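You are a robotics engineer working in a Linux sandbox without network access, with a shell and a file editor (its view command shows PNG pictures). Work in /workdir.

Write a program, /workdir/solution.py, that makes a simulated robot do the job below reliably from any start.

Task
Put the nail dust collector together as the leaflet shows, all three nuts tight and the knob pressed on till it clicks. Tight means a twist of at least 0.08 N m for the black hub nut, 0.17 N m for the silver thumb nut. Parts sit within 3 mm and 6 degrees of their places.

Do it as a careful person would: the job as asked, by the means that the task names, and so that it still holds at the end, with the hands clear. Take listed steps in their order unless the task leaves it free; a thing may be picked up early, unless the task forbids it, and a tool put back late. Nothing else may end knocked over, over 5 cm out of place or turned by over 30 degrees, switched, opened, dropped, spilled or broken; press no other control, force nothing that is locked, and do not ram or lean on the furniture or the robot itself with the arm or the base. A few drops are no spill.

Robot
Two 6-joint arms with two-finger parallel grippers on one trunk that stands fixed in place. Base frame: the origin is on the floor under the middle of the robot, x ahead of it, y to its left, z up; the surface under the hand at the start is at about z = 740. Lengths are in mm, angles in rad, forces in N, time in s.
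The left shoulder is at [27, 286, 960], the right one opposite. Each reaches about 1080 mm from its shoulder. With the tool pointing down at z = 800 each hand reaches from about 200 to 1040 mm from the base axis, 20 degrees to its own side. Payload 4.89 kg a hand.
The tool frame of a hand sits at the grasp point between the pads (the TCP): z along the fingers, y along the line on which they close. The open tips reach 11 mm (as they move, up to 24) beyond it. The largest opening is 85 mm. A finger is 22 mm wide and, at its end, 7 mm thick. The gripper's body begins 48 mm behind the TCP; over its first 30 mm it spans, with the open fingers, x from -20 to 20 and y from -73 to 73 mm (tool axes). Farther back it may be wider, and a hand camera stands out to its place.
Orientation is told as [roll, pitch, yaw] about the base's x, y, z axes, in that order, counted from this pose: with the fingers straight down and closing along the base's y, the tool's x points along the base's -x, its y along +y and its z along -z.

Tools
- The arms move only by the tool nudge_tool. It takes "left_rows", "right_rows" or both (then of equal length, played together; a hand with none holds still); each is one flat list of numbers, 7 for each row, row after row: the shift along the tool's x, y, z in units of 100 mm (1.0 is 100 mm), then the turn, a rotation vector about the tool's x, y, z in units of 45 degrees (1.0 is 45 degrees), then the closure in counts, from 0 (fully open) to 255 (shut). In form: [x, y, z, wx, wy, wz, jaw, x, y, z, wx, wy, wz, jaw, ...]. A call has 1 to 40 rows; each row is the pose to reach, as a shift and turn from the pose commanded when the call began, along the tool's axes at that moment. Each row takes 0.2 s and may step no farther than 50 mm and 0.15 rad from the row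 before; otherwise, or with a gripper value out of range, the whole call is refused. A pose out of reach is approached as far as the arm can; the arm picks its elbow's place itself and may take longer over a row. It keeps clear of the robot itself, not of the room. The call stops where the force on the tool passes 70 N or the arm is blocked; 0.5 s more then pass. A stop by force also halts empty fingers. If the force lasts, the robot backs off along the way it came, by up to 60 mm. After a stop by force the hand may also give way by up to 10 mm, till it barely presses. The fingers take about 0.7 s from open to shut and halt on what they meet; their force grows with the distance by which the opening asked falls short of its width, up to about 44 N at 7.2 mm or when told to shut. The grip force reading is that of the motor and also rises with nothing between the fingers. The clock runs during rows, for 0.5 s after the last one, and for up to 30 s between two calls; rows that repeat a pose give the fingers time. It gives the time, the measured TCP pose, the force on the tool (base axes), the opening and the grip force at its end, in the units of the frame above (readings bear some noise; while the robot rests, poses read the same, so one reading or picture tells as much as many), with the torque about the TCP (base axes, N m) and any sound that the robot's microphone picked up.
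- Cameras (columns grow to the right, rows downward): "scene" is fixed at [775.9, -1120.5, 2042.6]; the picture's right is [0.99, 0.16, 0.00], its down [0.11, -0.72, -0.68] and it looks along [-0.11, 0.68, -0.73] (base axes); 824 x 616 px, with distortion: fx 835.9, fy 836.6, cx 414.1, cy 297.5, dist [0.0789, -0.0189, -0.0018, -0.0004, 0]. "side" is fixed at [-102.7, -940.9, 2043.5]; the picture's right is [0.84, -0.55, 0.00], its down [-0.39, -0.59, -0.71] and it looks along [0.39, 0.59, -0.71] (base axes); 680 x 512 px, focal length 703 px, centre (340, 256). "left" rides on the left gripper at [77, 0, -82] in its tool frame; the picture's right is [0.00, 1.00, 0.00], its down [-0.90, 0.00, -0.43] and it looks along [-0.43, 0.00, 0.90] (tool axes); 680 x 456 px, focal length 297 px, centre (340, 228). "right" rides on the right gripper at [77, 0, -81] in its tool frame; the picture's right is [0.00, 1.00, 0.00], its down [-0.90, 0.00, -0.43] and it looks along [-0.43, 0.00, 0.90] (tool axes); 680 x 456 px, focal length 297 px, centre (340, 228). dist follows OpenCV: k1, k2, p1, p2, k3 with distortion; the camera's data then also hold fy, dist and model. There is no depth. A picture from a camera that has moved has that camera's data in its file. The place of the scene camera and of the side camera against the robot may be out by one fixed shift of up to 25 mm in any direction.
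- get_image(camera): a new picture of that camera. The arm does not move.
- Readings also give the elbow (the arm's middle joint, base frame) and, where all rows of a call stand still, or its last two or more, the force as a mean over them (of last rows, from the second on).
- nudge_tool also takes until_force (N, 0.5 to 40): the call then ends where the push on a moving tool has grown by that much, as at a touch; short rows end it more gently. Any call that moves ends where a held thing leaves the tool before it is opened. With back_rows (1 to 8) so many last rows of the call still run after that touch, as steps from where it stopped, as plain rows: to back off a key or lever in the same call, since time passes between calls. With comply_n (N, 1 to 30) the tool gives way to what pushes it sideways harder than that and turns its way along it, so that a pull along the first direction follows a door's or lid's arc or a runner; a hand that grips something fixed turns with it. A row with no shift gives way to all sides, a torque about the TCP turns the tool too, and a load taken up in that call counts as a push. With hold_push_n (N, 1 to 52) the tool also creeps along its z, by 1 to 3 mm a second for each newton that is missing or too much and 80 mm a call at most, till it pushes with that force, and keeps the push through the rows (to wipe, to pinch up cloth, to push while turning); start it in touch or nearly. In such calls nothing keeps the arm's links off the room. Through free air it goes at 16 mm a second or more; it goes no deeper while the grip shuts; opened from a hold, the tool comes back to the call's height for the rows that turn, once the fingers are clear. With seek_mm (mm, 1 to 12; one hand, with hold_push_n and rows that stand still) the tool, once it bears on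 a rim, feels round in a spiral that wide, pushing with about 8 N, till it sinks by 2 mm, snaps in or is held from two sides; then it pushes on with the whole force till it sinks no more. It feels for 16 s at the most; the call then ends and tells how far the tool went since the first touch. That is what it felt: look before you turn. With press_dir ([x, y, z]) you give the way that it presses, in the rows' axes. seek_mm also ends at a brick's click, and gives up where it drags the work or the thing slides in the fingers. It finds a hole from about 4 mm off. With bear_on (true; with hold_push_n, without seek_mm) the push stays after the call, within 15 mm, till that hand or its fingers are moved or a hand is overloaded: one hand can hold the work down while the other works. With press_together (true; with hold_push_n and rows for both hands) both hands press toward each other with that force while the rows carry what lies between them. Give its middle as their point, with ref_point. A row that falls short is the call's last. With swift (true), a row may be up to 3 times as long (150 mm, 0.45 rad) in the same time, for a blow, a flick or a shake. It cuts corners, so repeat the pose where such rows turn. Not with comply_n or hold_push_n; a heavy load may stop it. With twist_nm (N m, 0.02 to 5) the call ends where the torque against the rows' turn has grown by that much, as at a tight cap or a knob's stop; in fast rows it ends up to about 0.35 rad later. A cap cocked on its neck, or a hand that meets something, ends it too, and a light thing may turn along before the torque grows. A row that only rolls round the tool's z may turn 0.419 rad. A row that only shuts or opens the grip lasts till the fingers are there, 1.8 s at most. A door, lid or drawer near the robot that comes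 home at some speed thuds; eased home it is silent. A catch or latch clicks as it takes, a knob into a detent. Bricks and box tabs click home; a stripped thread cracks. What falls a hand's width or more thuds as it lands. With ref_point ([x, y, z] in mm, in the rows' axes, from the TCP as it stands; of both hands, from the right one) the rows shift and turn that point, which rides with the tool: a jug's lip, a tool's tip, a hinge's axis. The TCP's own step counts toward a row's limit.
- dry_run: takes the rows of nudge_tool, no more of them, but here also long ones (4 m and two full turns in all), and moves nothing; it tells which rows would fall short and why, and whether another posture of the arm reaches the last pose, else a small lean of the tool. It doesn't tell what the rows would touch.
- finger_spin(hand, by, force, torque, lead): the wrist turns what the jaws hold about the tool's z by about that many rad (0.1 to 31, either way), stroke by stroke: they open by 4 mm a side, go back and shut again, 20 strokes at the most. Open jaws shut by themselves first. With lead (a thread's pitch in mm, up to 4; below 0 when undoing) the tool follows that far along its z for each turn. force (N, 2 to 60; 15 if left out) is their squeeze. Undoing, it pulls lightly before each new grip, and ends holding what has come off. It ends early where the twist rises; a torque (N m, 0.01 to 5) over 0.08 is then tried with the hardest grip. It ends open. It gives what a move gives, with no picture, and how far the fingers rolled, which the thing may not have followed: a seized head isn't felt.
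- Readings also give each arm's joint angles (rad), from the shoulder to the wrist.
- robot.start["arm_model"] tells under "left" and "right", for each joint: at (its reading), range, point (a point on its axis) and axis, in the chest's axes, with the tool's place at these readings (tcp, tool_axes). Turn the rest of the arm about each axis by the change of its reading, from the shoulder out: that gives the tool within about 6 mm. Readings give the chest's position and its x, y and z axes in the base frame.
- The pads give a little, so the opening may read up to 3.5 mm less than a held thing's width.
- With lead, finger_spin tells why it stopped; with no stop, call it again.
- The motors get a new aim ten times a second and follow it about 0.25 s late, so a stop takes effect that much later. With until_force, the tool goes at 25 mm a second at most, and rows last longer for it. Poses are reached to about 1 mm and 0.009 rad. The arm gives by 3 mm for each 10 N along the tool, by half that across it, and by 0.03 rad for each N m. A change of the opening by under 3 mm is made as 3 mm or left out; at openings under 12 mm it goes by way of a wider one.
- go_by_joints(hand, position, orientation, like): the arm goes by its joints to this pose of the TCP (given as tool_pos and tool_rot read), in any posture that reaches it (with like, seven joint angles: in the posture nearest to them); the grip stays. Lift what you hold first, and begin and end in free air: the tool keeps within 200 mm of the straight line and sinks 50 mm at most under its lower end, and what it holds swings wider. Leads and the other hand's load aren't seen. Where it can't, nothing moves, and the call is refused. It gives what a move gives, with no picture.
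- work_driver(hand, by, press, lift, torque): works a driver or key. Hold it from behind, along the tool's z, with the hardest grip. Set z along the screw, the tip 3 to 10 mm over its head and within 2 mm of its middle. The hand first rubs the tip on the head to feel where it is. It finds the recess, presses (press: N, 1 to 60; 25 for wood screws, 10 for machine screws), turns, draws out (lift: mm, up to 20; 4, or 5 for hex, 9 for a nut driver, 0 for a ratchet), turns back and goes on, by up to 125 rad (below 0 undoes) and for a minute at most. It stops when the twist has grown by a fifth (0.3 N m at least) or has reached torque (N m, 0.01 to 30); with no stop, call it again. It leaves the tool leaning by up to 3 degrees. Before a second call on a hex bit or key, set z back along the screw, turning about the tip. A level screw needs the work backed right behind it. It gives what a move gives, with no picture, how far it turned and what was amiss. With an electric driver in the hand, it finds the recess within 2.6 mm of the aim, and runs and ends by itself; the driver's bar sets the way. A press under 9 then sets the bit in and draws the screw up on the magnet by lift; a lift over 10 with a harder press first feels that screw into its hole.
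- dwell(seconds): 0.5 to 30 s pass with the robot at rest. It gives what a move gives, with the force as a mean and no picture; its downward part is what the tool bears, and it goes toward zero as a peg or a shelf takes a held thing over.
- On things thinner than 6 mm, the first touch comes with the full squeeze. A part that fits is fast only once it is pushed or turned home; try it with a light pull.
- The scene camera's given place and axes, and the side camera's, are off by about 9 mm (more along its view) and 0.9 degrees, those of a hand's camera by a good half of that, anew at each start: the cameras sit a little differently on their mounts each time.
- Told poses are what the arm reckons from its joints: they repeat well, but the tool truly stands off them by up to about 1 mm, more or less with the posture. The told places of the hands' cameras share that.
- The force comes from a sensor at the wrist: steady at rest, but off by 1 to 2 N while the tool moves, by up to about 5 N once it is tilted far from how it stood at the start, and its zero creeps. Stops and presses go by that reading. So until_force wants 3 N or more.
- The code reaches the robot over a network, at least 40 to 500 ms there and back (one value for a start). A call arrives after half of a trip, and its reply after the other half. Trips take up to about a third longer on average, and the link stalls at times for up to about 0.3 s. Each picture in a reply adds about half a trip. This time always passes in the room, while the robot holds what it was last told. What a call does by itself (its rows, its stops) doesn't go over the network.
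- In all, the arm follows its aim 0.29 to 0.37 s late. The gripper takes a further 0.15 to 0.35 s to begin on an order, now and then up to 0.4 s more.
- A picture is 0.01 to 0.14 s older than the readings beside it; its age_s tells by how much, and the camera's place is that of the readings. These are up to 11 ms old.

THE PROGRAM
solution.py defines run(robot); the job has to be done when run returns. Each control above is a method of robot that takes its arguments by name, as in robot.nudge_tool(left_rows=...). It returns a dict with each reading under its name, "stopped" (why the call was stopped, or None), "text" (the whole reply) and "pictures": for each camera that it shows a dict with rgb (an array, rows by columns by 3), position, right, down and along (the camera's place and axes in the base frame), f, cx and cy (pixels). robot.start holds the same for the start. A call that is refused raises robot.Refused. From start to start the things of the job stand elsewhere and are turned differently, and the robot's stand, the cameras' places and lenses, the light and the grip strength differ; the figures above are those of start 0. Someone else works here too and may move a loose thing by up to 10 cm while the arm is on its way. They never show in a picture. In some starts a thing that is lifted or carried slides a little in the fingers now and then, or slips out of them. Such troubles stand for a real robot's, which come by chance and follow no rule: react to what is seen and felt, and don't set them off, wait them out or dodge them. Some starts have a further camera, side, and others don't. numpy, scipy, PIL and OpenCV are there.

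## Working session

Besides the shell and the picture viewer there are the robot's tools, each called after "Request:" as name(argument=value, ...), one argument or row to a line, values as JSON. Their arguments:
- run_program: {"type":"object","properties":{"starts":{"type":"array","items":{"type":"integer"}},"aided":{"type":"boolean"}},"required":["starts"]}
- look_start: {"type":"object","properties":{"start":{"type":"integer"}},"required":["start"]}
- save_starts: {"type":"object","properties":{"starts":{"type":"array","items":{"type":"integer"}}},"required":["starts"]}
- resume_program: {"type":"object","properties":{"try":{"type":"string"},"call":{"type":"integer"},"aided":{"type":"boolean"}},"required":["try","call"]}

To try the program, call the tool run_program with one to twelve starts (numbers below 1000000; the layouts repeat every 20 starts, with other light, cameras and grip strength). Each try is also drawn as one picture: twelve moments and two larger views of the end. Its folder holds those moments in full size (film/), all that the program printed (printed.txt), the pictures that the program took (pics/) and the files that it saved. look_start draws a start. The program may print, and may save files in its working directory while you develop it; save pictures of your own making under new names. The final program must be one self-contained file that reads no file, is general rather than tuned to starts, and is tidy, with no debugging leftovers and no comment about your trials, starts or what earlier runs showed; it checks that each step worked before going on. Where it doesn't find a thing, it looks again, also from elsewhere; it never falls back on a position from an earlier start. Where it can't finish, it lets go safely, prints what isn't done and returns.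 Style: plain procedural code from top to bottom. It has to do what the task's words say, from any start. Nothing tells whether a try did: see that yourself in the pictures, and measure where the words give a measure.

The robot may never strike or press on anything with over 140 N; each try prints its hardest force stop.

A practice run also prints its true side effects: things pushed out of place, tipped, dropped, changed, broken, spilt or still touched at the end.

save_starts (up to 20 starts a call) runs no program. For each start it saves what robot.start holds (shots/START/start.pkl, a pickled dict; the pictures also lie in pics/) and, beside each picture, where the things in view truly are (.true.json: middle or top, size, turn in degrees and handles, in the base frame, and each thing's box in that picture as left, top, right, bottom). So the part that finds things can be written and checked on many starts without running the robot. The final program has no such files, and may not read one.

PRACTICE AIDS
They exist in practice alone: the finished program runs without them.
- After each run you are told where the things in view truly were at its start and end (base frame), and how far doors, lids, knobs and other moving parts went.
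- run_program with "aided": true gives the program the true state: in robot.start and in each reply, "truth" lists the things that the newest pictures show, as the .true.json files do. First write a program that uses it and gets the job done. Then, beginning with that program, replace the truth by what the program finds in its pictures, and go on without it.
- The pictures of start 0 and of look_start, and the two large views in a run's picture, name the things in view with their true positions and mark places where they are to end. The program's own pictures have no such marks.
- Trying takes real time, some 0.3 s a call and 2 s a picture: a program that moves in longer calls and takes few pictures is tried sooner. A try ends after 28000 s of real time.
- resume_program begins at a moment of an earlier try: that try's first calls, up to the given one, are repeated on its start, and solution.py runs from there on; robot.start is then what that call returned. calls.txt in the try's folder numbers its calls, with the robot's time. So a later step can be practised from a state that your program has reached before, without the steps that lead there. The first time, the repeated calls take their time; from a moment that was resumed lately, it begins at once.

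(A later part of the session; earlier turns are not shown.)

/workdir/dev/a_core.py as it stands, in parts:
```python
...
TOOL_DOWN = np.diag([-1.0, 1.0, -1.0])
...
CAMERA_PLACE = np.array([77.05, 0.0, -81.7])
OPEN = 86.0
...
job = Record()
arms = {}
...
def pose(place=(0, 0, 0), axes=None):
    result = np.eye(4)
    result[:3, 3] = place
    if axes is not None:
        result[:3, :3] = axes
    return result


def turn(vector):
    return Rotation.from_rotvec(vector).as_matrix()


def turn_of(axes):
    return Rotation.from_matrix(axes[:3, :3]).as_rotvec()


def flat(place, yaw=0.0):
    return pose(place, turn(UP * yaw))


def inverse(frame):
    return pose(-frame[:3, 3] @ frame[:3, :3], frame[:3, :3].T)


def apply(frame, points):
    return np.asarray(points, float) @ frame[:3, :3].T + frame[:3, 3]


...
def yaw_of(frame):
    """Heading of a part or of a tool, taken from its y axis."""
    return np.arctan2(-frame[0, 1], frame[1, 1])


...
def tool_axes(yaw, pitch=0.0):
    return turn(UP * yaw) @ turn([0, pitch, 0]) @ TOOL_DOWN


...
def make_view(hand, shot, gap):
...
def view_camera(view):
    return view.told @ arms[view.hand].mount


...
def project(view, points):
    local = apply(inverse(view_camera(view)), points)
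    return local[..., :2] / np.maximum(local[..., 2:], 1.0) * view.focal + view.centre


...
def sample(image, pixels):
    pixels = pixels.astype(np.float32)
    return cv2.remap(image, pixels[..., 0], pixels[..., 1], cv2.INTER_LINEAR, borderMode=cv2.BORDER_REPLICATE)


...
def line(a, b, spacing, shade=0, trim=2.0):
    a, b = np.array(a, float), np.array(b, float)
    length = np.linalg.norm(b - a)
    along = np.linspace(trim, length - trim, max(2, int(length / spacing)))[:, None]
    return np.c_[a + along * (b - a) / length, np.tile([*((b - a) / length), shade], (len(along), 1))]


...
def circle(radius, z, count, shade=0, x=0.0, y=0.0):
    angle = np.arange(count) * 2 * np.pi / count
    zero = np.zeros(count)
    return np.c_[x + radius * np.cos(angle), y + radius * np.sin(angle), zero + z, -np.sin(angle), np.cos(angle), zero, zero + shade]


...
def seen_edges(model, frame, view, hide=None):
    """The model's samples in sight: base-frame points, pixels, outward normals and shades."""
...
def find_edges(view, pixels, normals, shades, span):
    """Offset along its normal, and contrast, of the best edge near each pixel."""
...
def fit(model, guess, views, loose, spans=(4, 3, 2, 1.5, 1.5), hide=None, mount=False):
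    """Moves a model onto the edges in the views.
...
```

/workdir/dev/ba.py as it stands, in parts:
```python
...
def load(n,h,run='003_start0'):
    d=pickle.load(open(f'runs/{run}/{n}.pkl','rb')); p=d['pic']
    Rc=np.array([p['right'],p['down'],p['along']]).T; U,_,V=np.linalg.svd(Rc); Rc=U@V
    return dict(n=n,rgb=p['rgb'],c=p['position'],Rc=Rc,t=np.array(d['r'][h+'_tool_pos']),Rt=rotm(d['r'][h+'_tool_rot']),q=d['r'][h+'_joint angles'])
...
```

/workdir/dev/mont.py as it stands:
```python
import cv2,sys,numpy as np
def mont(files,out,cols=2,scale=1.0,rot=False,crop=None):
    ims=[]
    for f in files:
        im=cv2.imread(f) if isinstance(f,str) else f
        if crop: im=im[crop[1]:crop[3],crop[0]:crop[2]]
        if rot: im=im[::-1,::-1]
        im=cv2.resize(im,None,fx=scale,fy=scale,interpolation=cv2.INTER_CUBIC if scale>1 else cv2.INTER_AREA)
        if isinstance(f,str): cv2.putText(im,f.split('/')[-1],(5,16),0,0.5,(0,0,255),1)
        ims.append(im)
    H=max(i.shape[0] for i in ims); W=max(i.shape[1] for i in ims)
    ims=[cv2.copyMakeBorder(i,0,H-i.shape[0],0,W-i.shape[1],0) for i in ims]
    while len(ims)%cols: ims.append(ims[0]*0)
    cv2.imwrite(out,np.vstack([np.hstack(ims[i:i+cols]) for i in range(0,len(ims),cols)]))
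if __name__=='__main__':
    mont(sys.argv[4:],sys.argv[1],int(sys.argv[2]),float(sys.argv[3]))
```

```bash
cd /workdir && cat > dev/reach.py <<'E'
import json,pickle,numpy as np,sys
exec(open('dev/a_core.py').read())
def stretch(hand,T):
    s=1 if hand=='right' else -1
    w=T[:3,3]-242*T[:3,2]-[60,-420*s,960]
    b=np.arctan2(w[1],w[0])-s*np.arcsin(134/np.hypot(*w[:2]))
    n=np.array([-np.sin(b),np.cos(b),0]); a=np.cross(T[:3,2],n); a/=np.linalg.norm(a)
    p=w-s*134*n-100*a
    return np.linalg.norm(p)
def things(s):
    out={}
    for c in ['scene','left','right','side']:
        try: t=json.load(open(f'shots/{s}/pics/000_{c}.true.json'))['things']
        except Exception: continue
        for x in t:
            if 'size' in x: out[(x['name'],tuple(x['centre']))]=x
    return list(out.values())
if __name__=='__main__':
  L=pickle.load(open('runs/005_start2/log.pkl','rb'))
  for n,c,a,r in L[1:6]:
    T=pose(r['right_tool_pos'],Rotation.from_euler('xyz',r['right_tool_rot']).as_matrix()@TOOL_DOWN); print(stretch('right',T),r['right_joint angles'][3])
  for s in range(20):
    th=things(s); H=[x for x in th if 'housing' in x['name']][0]; H=flat([*H['centre'][:2],740],np.radians(H['yaw']))@pose([0,27.2,0])
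    f=lambda p:'/'.join(f"{stretch(h,pose([p[0],p[1],850],tool_axes(0))):.0f}" for h in('right','left'))
    print(s,'well',f(H[:3,3]),'studs',f(apply(H,[78,0,0])),f(apply(H,[-78,0,0])),'stem',f(apply(H,[66,-98,0])),'rec',f(apply(H,[-24,-98,0])),'|',' '.join(x['name'].split()[-2 if 'nut' in x['name'] else -1]+' '+f(x['centre']) for x in sorted(th,key=lambda x:x['name']) if x['name'].split()[-1] not in('board','housing','leaflet')))
  for s in range(40):
    for x in things(s):
        if 'leaflet' in x['name']: print(s,x['centre'],x['size'],x['yaw'],[y['centre'] for y in things(s) if 'housing' in y['name']])
E
python3 dev/reach.py
```

```text
612.9815608757713 1.447
697.4398301089384 1.096
816.8686363750069 0.068
714.6599158383902 1.014
610.0656030701182 1.456
0 well 671/620 studs 634/670 714/576 stem 553/592 rec 603/530 | hub 408/705 motor 453/622 wheel 551/722 grille 808/417 filter 900/570 thumb 479/791 thumb 499/876 knob 423/763 pad 621/793
1 well 737/688 studs 698/730 781/652 stem 619/645 rec 670/593 | hub 552/743 motor 558/699 wheel 642/796 grille 838/475 filter 1004/684 thumb 560/839 thumb 594/931 knob 497/830 pad 715/870
2 well 671/580 studs 632/505 716/656 stem 725/499 rec 767/588 | hub 529/676 motor 540/629 wheel 617/726 grille 856/480 filter 957/633 thumb 556/763 thumb 563/874 knob 475/701 pad 686/800
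3 well 654/628 studs 721/691 589/568 stem 667/740 rec 585/673 | hub 467/751 motor 489/709 wheel 579/792 grille 804/481 filter 902/644 thumb 510/859 thumb 540/929 knob 442/778 pad 653/863
4 well 778/620 studs 718/638 840/609 stem 667/542 rec 741/520 | hub 528/705 motor 555/650 wheel 684/736 grille 907/475 filter 1027/680 thumb 609/788 thumb 682/845 knob 514/749 pad 782/851
5 well 669/567 studs 719/641 625/495 stem 641/664 rec 579/584 | hub 405/774 motor 456/610 wheel 551/722 grille 776/373 filter 888/586 thumb 473/767 thumb 583/922 knob 471/809 pad 621/793
6 well 665/705 studs 636/757 701/658 stem 549/680 rec 590/616 | hub 474/818 motor 520/770 wheel 596/848 grille 733/542 filter 890/698 thumb 551/907 thumb 622/959 knob 491/870 pad 701/908
7 well 822/647 studs 778/681 870/620 stem 704/591 rec 761/549 | hub 524/654 motor 536/602 wheel 635/688 grille 894/413 filter 992/618 thumb 564/740 thumb 627/801 knob 461/709 pad 687/846
8 well 641/601 studs 584/536 701/669 stem 664/498 rec 725/580 | hub 488/827 motor 542/744 wheel 641/802 grille 829/473 filter 972/689 thumb 568/841 thumb 695/944 knob 488/768 pad 758/896
9 well 628/635 studs 663/581 601/693 stem 744/664 rec 710/722 | hub 467/751 motor 508/708 wheel 579/792 grille 795/457 filter 893/646 thumb 536/845 thumb 631/932 knob 454/821 pad 653/863
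10 well 689/615 studs 642/655 740/581 stem 572/569 rec 633/518 | hub 451/712 motor 514/664 wheel 596/758 grille 820/451 filter 921/640 thumb 520/799 thumb 617/859 knob 512/713 pad 721/836
11 well 629/586 studs 578/628 683/550 stem 513/543 rec 579/491 | hub 469/812 motor 472/630 wheel 551/722 grille 752/377 filter 868/587 thumb 471/756 thumb 552/839 knob 434/672 pad 621/793
12 well 666/612 studs 696/556 642/672 stem 781/637 rec 750/697 | hub 527/761 motor 558/699 wheel 642/796 grille 877/519 filter 1033/703 thumb 573/814 thumb 624/944 knob 511/793 pad 715/870
13 well 556/485 studs 617/444 499/532 stem 670/536 rec 606/579 | hub 435/663 motor 472/630 wheel 551/722 grille 783/425 filter 890/573 thumb 473/767 thumb 556/848 knob 392/749 pad 621/793
14 well 669/553 studs 623/599 719/514 stem 552/518 rec 612/461 | hub 463/642 motor 499/593 wheel 573/688 grille 888/380 filter 935/580 thumb 494/747 thumb 589/826 knob 435/691 pad 640/761
15 well 675/618 studs 641/670 715/571 stem 558/595 rec 604/529 | hub 410/775 motor 472/630 wheel 551/722 grille 774/375 filter 886/591 thumb 473/767 thumb 503/859 knob 441/675 pad 659/804
16 well 705/523 studs 769/506 643/549 stem 816/604 rec 747/623 | hub 489/605 motor 529/559 wheel 598/656 grille 880/362 filter 961/580 thumb 528/690 thumb 568/790 knob 512/728 pad 670/762
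17 well 667/582 studs 622/626 717/543 stem 550/544 rec 610/488 | hub 387/762 motor 462/632 wheel 558/688 grille 750/386 filter 876/565 thumb 444/748 thumb 605/860 knob 437/683 pad 664/818
18 well 719/717 studs 693/769 752/670 stem 605/692 rec 640/628 | hub 474/799 motor 537/734 wheel 626/828 grille 817/482 filter 950/682 thumb 571/897 thumb 586/956 knob 473/856 pad 701/901
19 well 580/592 studs 620/537 547/651 stem 697/619 rec 658/677 | hub 467/751 motor 492/700 wheel 579/792 grille 794/476 filter 878/639 thumb 509/837 thumb 610/924 knob 422/826 pad 653/863
0 [924.0, 179.0, 873.0] [420.0, 193.0, 265.0] -91.0 [[646.0, 42.0, 784.0]]
3 [983.0, 1.0, 873.0] [420.0, 193.0, 265.0] -90.0 [[670.0, -4.0, 784.0]]
10 [985.0, 119.0, 873.0] [420.0, 193.0, 265.0] -89.0 [[652.0, 67.0, 784.0]]
13 [931.0, 55.0, 873.0] [420.0, 193.0, 265.0] -91.0 [[539.0, 51.0, 784.0]]
14 [930.0, 105.0, 873.0] [420.0, 193.0, 265.0] -90.0 [[599.0, 96.0, 784.0]]
16 [938.0, 171.0, 873.0] [420.0, 193.0, 265.0] -90.0 [[648.0, 151.0, 784.0]]
18 [981.0, -72.0, 873.0] [420.0, 193.0, 265.0] -91.0 [[734.0, -2.0, 784.0]]
25 [916.0, -48.0, 873.0] [420.0, 193.0, 265.0] -89.0 [[631.0, 61.0, 784.0]]
31 [936.0, 64.0, 873.0] [420.0, 193.0, 265.0] -90.0 [[599.0, 38.0, 784.0]]
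35 [930.0, 55.0, 873.0] [420.0, 193.0, 265.0] -90.0 [[647.0, 47.0, 784.0]]
36 [938.0, 171.0, 873.0] [420.0, 193.0, 265.0] -90.0 [[648.0, 151.0, 784.0]]
37 [930.0, 55.0, 873.0] [420.0, 193.0, 265.0] -90.0 [[618.0, 73.0, 784.0]]
```

```bash
cd /workdir && ls runs/003_start0; grep -l handles shots/*/pics/*.true.json | head -3; python3 dev/mont.py dev/m1.png 2 1.4 runs/003_start0/g{1,2,3,4}.png
```

```text
calls.txt
film
film.png
g0.pkl
g0.png
g1.pkl
g1.png
g2.pkl
g2.png
g3.pkl
g3.png
g4.pkl
g4.png
g5.pkl
g5.png
g6.pkl
g6.png
h0.pkl
h0.png
h1.pkl
h1.png
h10.pkl
h10.png
h2.pkl
h2.png
h3.pkl
h3.png
h4.pkl
h4.png
h5.pkl
h5.png
h6.pkl
h6.png
h7.pkl
h7.png
h8.pkl
h8.png
h9.pkl
h9.png
j100.pkl
j100.png
j150.pkl
j150.png
j200.pkl
j200.png
j255.pkl
j255.png
p0.pkl
p0.png
p1.pkl
p1.png
p10.pkl
p10.png
p2.pkl
p2.png
p3.pkl
p3.png
p4.pkl
p4.png
p5.pkl
p5.png
p6.pkl
p6.png
p7.pkl
p7.png
p8.pkl
p8.png
p9.pkl
p9.png
pics
printed.txt
solution.py
```

View /workdir/dev/m1.png

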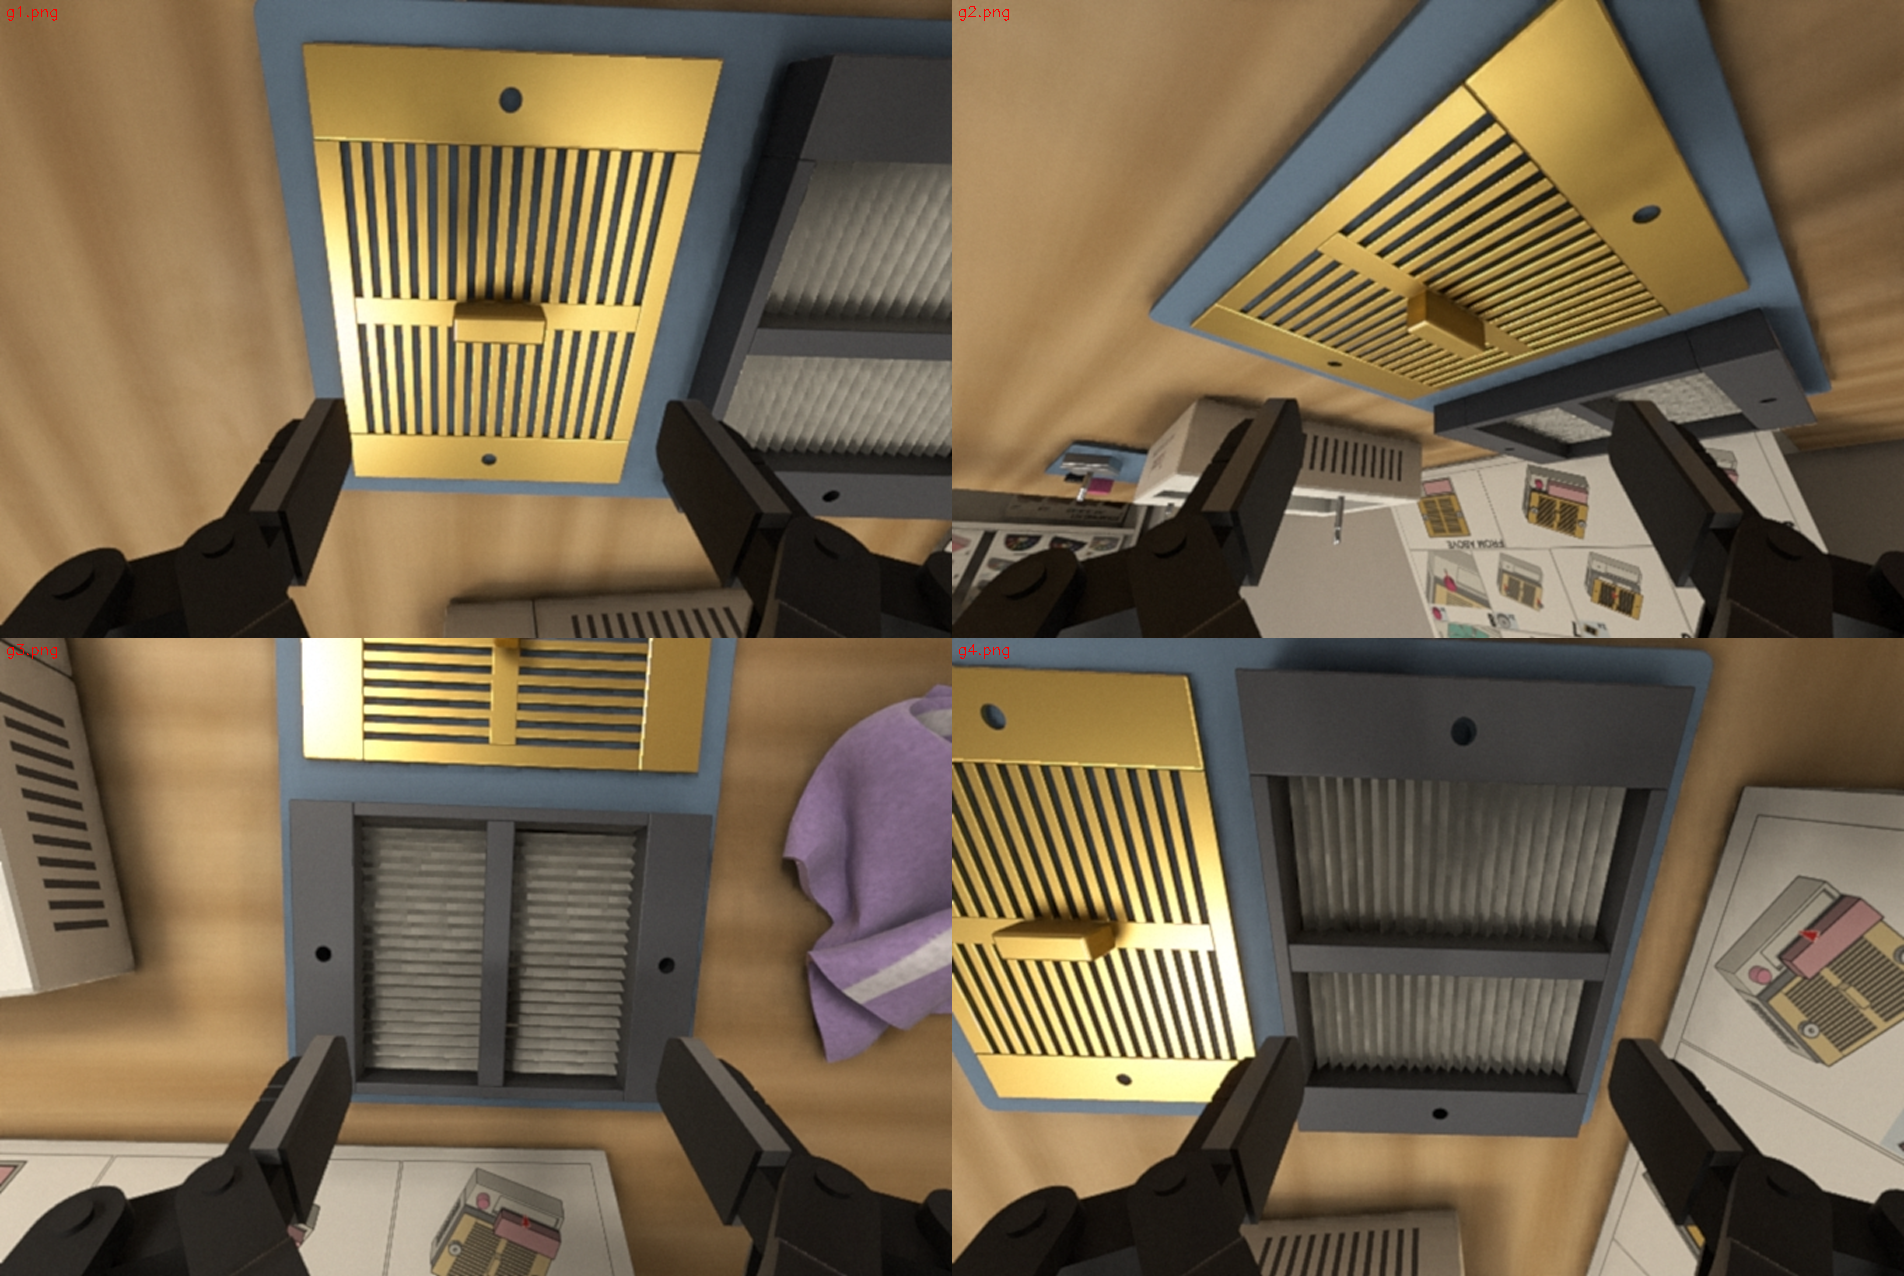

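```bash
cd /workdir && cat > dev/off.py <<'E'
import pickle,json,sys,glob,time,os
exec(open('/workdir/dev/a_core.py').read())
for f in sorted(glob.glob('/workdir/dev/[b-y]_*.py')): exec(open(f).read())
sys.path.insert(0,'/workdir/dev')
from mont import mont
np.set_printoptions(precision=2, suppress=True, linewidth=220)
job.fitted=[]
def reset():
    for h in ('left','right'): arms[h]=Record(bias=np.zeros(3),gap=OPEN,mount=np.eye(4),camera_place=CAMERA_PLACE,aim=np.eye(4))
reset()
def show(T):
    return f"{T[:3,3]} yaw {np.degrees(yaw_of(T)):.1f} tilt {np.degrees(np.arccos(min(1,abs(T[2,2])))):.1f}"
def old(f,hand):
    d=pickle.load(open(f,'rb')); v=make_view(hand,d['pic'],d['r'][hand+'_finger_gap']); v.raw=np.asarray(d['pic']['rgb']); return v
def load(run,n,state=True):
    d=pickle.load(open(f'/workdir/runs/{run}/v{n:03d}.pkl','rb'))
    if state:
        for h,a in d['arms'].items(): arms[h]=Record(**a)
        job.fitted=d['fitted']
    shot=dict(d['shot'],rgb=cv2.imdecode(d['shot']['rgb'],1)[:,:,::-1])
    v=make_view(d['hand'],shot,d['gap']); v.raw=shot['rgb']; v.d=d; return v
def overlay(v,items,zoom=3,pad=30,crop=True,gain=1.0):
    im=cv2.resize(np.clip(v.raw[:,:,::-1]*gain,0,255).astype(np.uint8),None,fx=zoom,fy=zoom,interpolation=cv2.INTER_CUBIC); allp=[]
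    for model,T in items:
        pts,px,nr,sh=seen_edges(model,T,v)
        if len(px)<2: continue
        o,c=find_edges(v,px,nr,sh,2)
        for p,oo,cc in zip(px,o,c):
            q=(p+.5)*zoom-.5; cv2.circle(im,(int(q[0]*16),int(q[1]*16)),int(16*max(1,zoom/3)),(0,255,0) if abs(oo)<.9 and cc>4 else (0,0,255),-1,16,4)
        allp.append(px)
    if crop and allp:
        a=np.vstack(allp); lo=np.maximum(a.min(0)-pad,0)*zoom; hi=(a.max(0)+pad)*zoom
        im=im[int(lo[1]):int(hi[1]),int(lo[0]):int(hi[0])]
    return np.ascontiguousarray(im)
E
cat > dev/t1.py <<'E'
exec(open('/workdir/dev/off.py').read())
V=[old(f'runs/003_start0/g{i}.pkl','left') for i in range(7)]
F=flat([722,328,748],np.radians(-92)); G=flat([566,333,748],np.radians(-92))
FL=(1,1,.1,1e-3,1e-3,.02)
for k in range(2):
    G,s=fit(grille_edges,G,V[:3],FL,(10,8,6,4,3,2,1.5,1.5) if k==0 else (3,2,1.5),mount=True); print(show(G),s,arms['left'].mount[:3,3],turn_of(arms['left'].mount)*1000)
    F,s=fit(filter_edges,F,V[3:],FL,(10,8,6,4,3,2,1.5,1.5) if k==0 else (3,2,1.5),mount=True); print(show(F),s,arms['left'].mount[:3,3],turn_of(arms['left'].mount)*1000)
mont([overlay(v,[(grille_edges,G),(filter_edges,F)],2,crop=False) for v in (V[1],V[2],V[4],V[5])],'dev/m1.png',2,.75)
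E
python3 dev/t1.py
```

```text
[567.29 332.15 748.05] yaw -91.2 tilt 0.0 0.39716091752052307 [-10.38  -1.19   2.09] [-11.66  55.43   5.02]
[719.73 330.79 747.97] yaw -89.0 tilt 0.0 0.4243895411491394 [-8.7  -1.2   1.46] [  1.69  23.45 -46.86]
[567.91 330.43 748.04] yaw -92.1 tilt 0.0 0.2349148988723755 [-3.55 -2.04  1.3 ] [ -7.5   -7.1  -31.66]
[719.87 331.1  747.88] yaw -91.1 tilt 0.0 0.5204549431800842 [-5.96 -1.41  1.25] [  1.87   5.86 -12.44]
```

View /workdir/dev/m1.png

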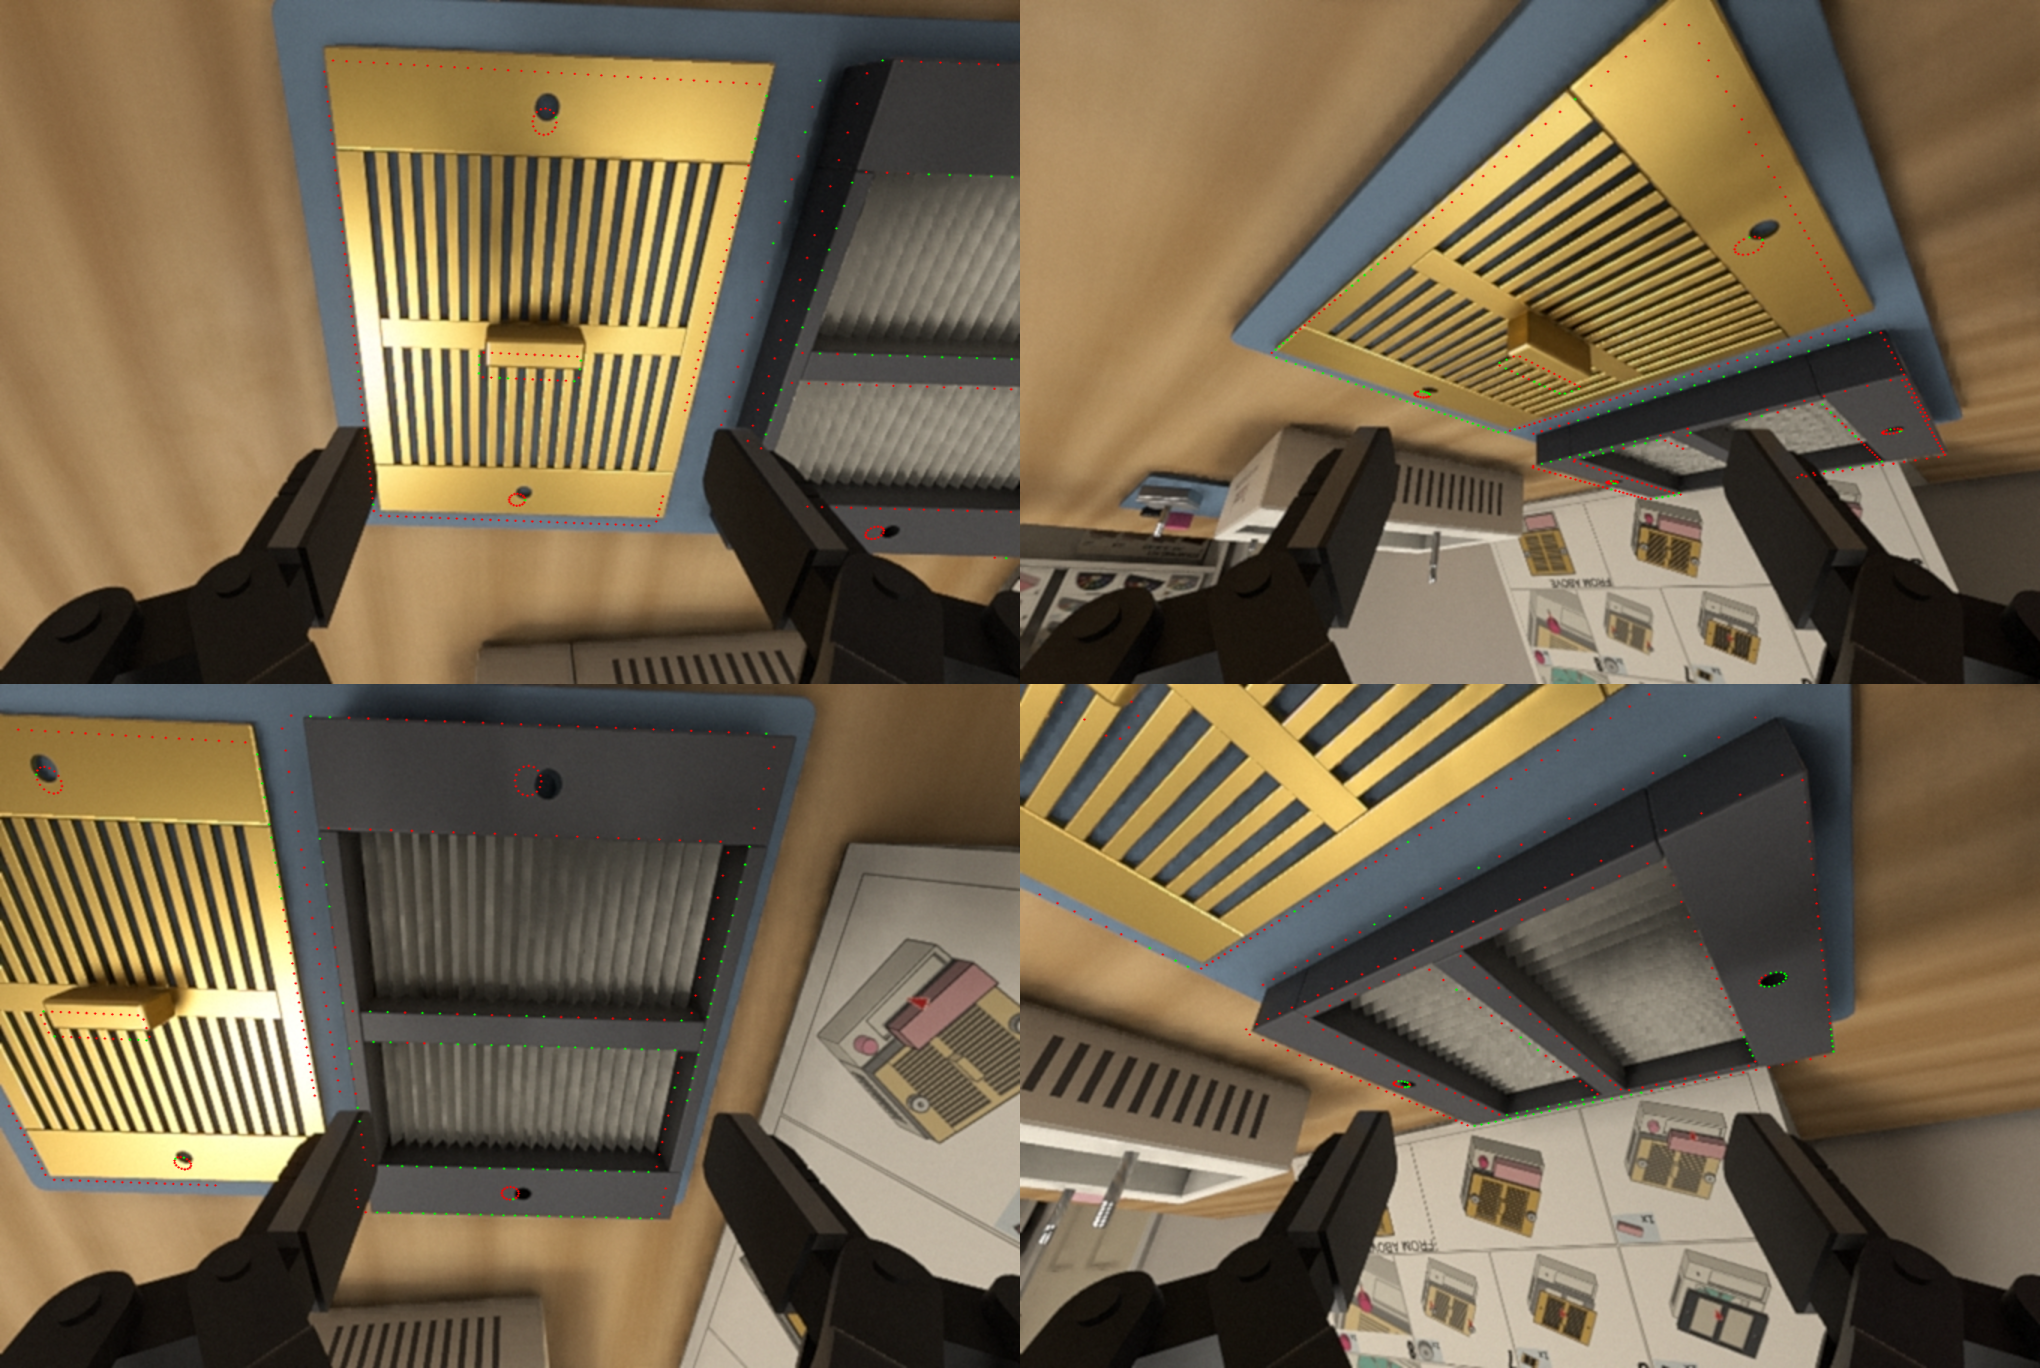

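```bash
cd /workdir && cat > dev/t1.py <<'E'
exec(open('/workdir/dev/off.py').read())
from scipy.optimize import least_squares
V=[old(f'runs/003_start0/g{i}.pkl','left') for i in range(7)]
F=flat([722,328,748],np.radians(-92)); G=flat([566,333,748],np.radians(-92))
obs=[(1,0,(547,106)),(1,0,(523,493)),(1,1,(889,532)),(2,0,(1763-1020,229)),(2,0,(1430-1020,390)),(2,1,(1893-1020,430)),(4,0,(44,768-684)),(4,0,(183,1158-684)),(4,1,(547,784-684)),(4,1,(523,1193-684)),(5,1,(1774-1020,977-684)),(5,1,(1405-1020,1083-684))]
def res(x):
    arms['left'].mount=pose(x[:3],turn(x[3:6])); P=[G@flat([x[6],x[7],0],x[8]),F@flat([x[9],x[10],0],x[11])]; r=[]
    for i,k,p in obs:
        q=project(V[i],apply(P[k],[[s*78.7,0,(3,20)[k]] for s in(-1,1)]))-(np.array(p)/1.5-.17); r+=list(q[np.argmin(np.linalg.norm(q,axis=1))])
    return np.r_[r,x[:3]/8,x[3:6]/.02,x[6:]/[1,1,.02,1,1,.02]]
x=least_squares(res,np.zeros(12)).x; print(x,res(x)); G,F=G@flat([x[6],x[7],0],x[8]),F@flat([x[9],x[10],0],x[11])
FL=(1,1,.1,1e-3,1e-3,.02)
for k in range(2):
    G,s=fit(grille_edges,G,V[:3],FL,(2,2,1.5),mount=True); print(show(G),s,arms['left'].mount[:3,3],turn_of(arms['left'].mount)*1000)
    F,s=fit(filter_edges,F,V[3:],FL,(2,2,1.5),mount=True); print(show(F),s,arms['left'].mount[:3,3],turn_of(arms['left'].mount)*1000)
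pickle.dump((arms['left'].mount,G,F),open('dev/left0.pkl','wb'))
mont([overlay(v,[(grille_edges,G),(filter_edges,F)],2,crop=False) for v in (V[1],V[2],V[4],V[5])],'dev/m1.png',2,.75)
E
python3 dev/t1.py
```

```text
[-8.9   1.65  2.2   0.01  0.01 -0.01  0.81  0.43  0.01  0.1   0.39  0.01] [-0.58 -0.1  -0.32  0.32 -0.85  0.26  0.53 -0.05 -1.08 -0.05  0.49 -1.22  0.37 -0.62  0.93  0.3  -0.05 -0.46 -0.16  1.11 -0.32  0.47  0.94  0.35 -1.11  0.21  0.27  0.31  0.26 -0.36  0.81  0.43  0.39  0.1   0.39  0.56]
[566.45 332.36 747.91] yaw -91.4 tilt 0.0 0.9230788350105286 [-9.31  1.69  2.18] [ 6.85  6.25 -9.4 ]
[722.45 328.04 747.95] yaw -91.5 tilt 0.0 0.7922371625900269 [-8.58  1.05  2.23] [ 2.95  3.27 -7.36]
[566.43 332.36 747.84] yaw -91.4 tilt 0.1 0.9229959845542908 [-9.36  1.58  2.23] [ 6.51  6.4  -9.01]
[722.44 328.02 747.9 ] yaw -91.6 tilt 0.1 0.7886016368865967 [-8.61  1.01  2.27] [ 2.89  3.33 -6.57]
```

View /workdir/dev/m1.png

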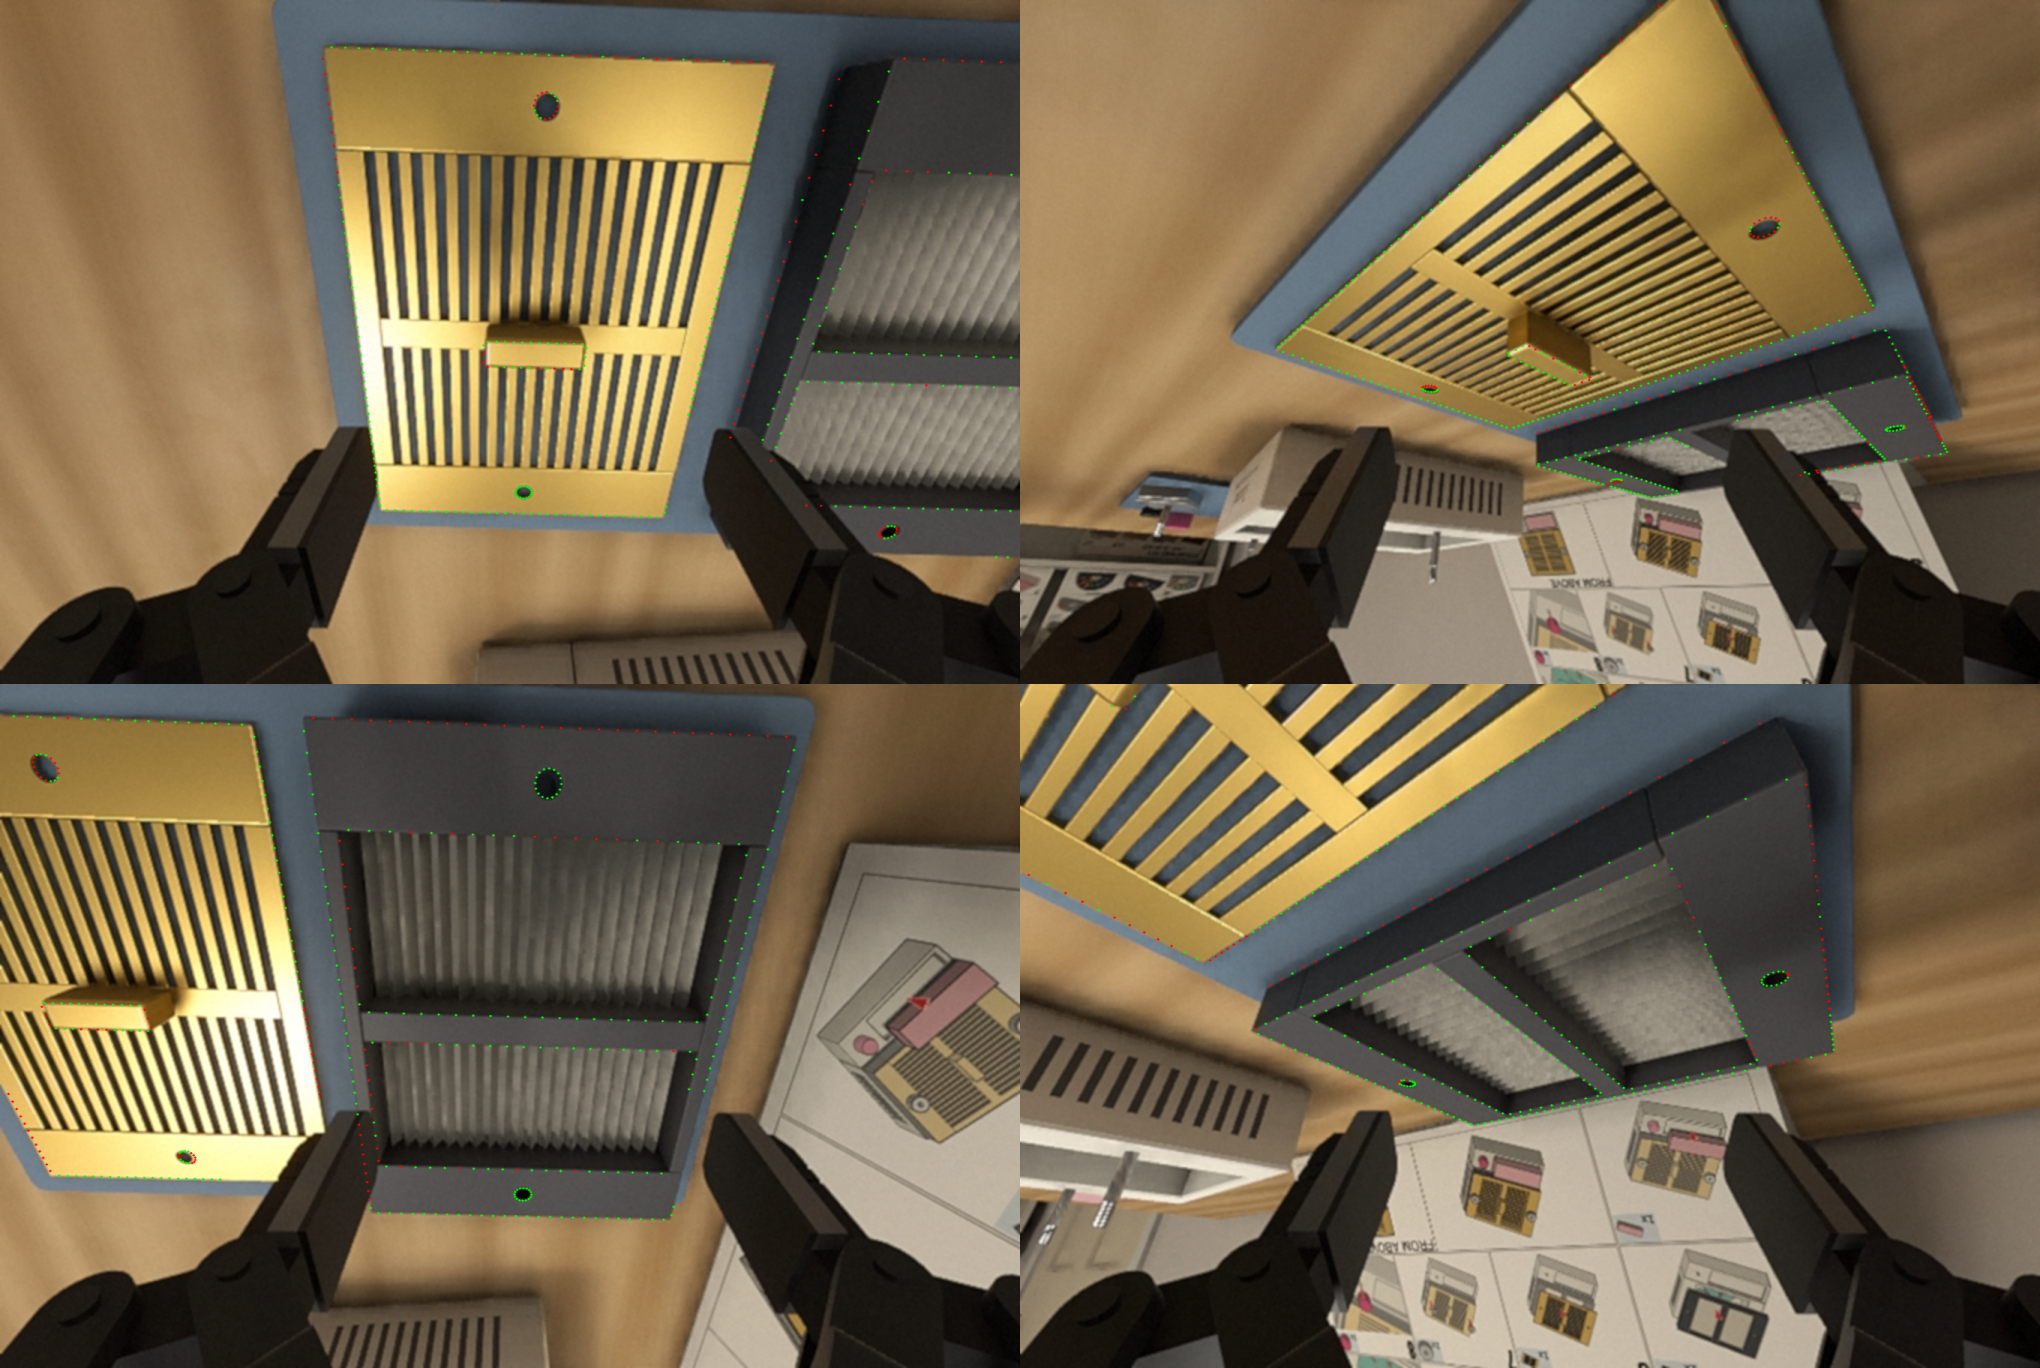

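```bash
cd /workdir && cat > dev/t2.py <<'E'
exec(open('/workdir/dev/off.py').read())
V=[old(f'runs/003_start0/g{i}.pkl','left') for i in range(7)]
arms['left'].mount,G,F=pickle.load(open('dev/left0.pkl','rb'))
def plane(v,T,o,a,b,na,nb,s=8):
    u,w=np.meshgrid(np.arange(na*s)/s,np.arange(nb*s)/s)
    P=np.array(o)+u[...,None]*np.array(a)+w[...,None]*np.array(b)
    im=sample(v.raw.astype(np.float32),project(v,apply(T,P)))[:,:,::-1]
    return np.clip(im*1.8,0,255).astype(np.uint8).copy()
ims=[]
for i in (4,5,6):
    eye=apply(inverse(F),view_camera(V[i])[:3,3]); print(eye)
    for x in (-np.sign(eye[0])*64.7, np.sign(eye[0])*6):
        im=plane(V[i],F,[x,-50,24],[0,1,0],[0,0,-1],100,28)
        for z in (20,15,10,5,0): cv2.line(im,(0,(24-z)*8),(60,(24-z)*8),(0,0,255))
        ims.append(im)
mont(ims,'dev/m1.png',2,1)
R=[old(f'runs/003_start0/p{i}.pkl','right') for i in (9,10)]+[old(f'runs/002_start0/r{i}.pkl','right') for i in (2,8)]
load('005_start0',11)
P=flat([733,-165,748],np.radians(-90))
P,s=fit(pad_edges,P,R,(2,2,.3,.001,.001,.03)); print(show(P),s)
mont([overlay(v,[(pad_edges,P)],3) for v in R],'dev/m2.png',2,1)
E
python3 dev/t2.py
```

```text
[-70.89 -10.64 163.43]
[ -75.38 -133.37  101.7 ]
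[ 11.19 -62.76 145.8 ]
[ 733.57 -164.85  748.23] yaw -89.8 tilt 0.0 0.6474171280860901
```

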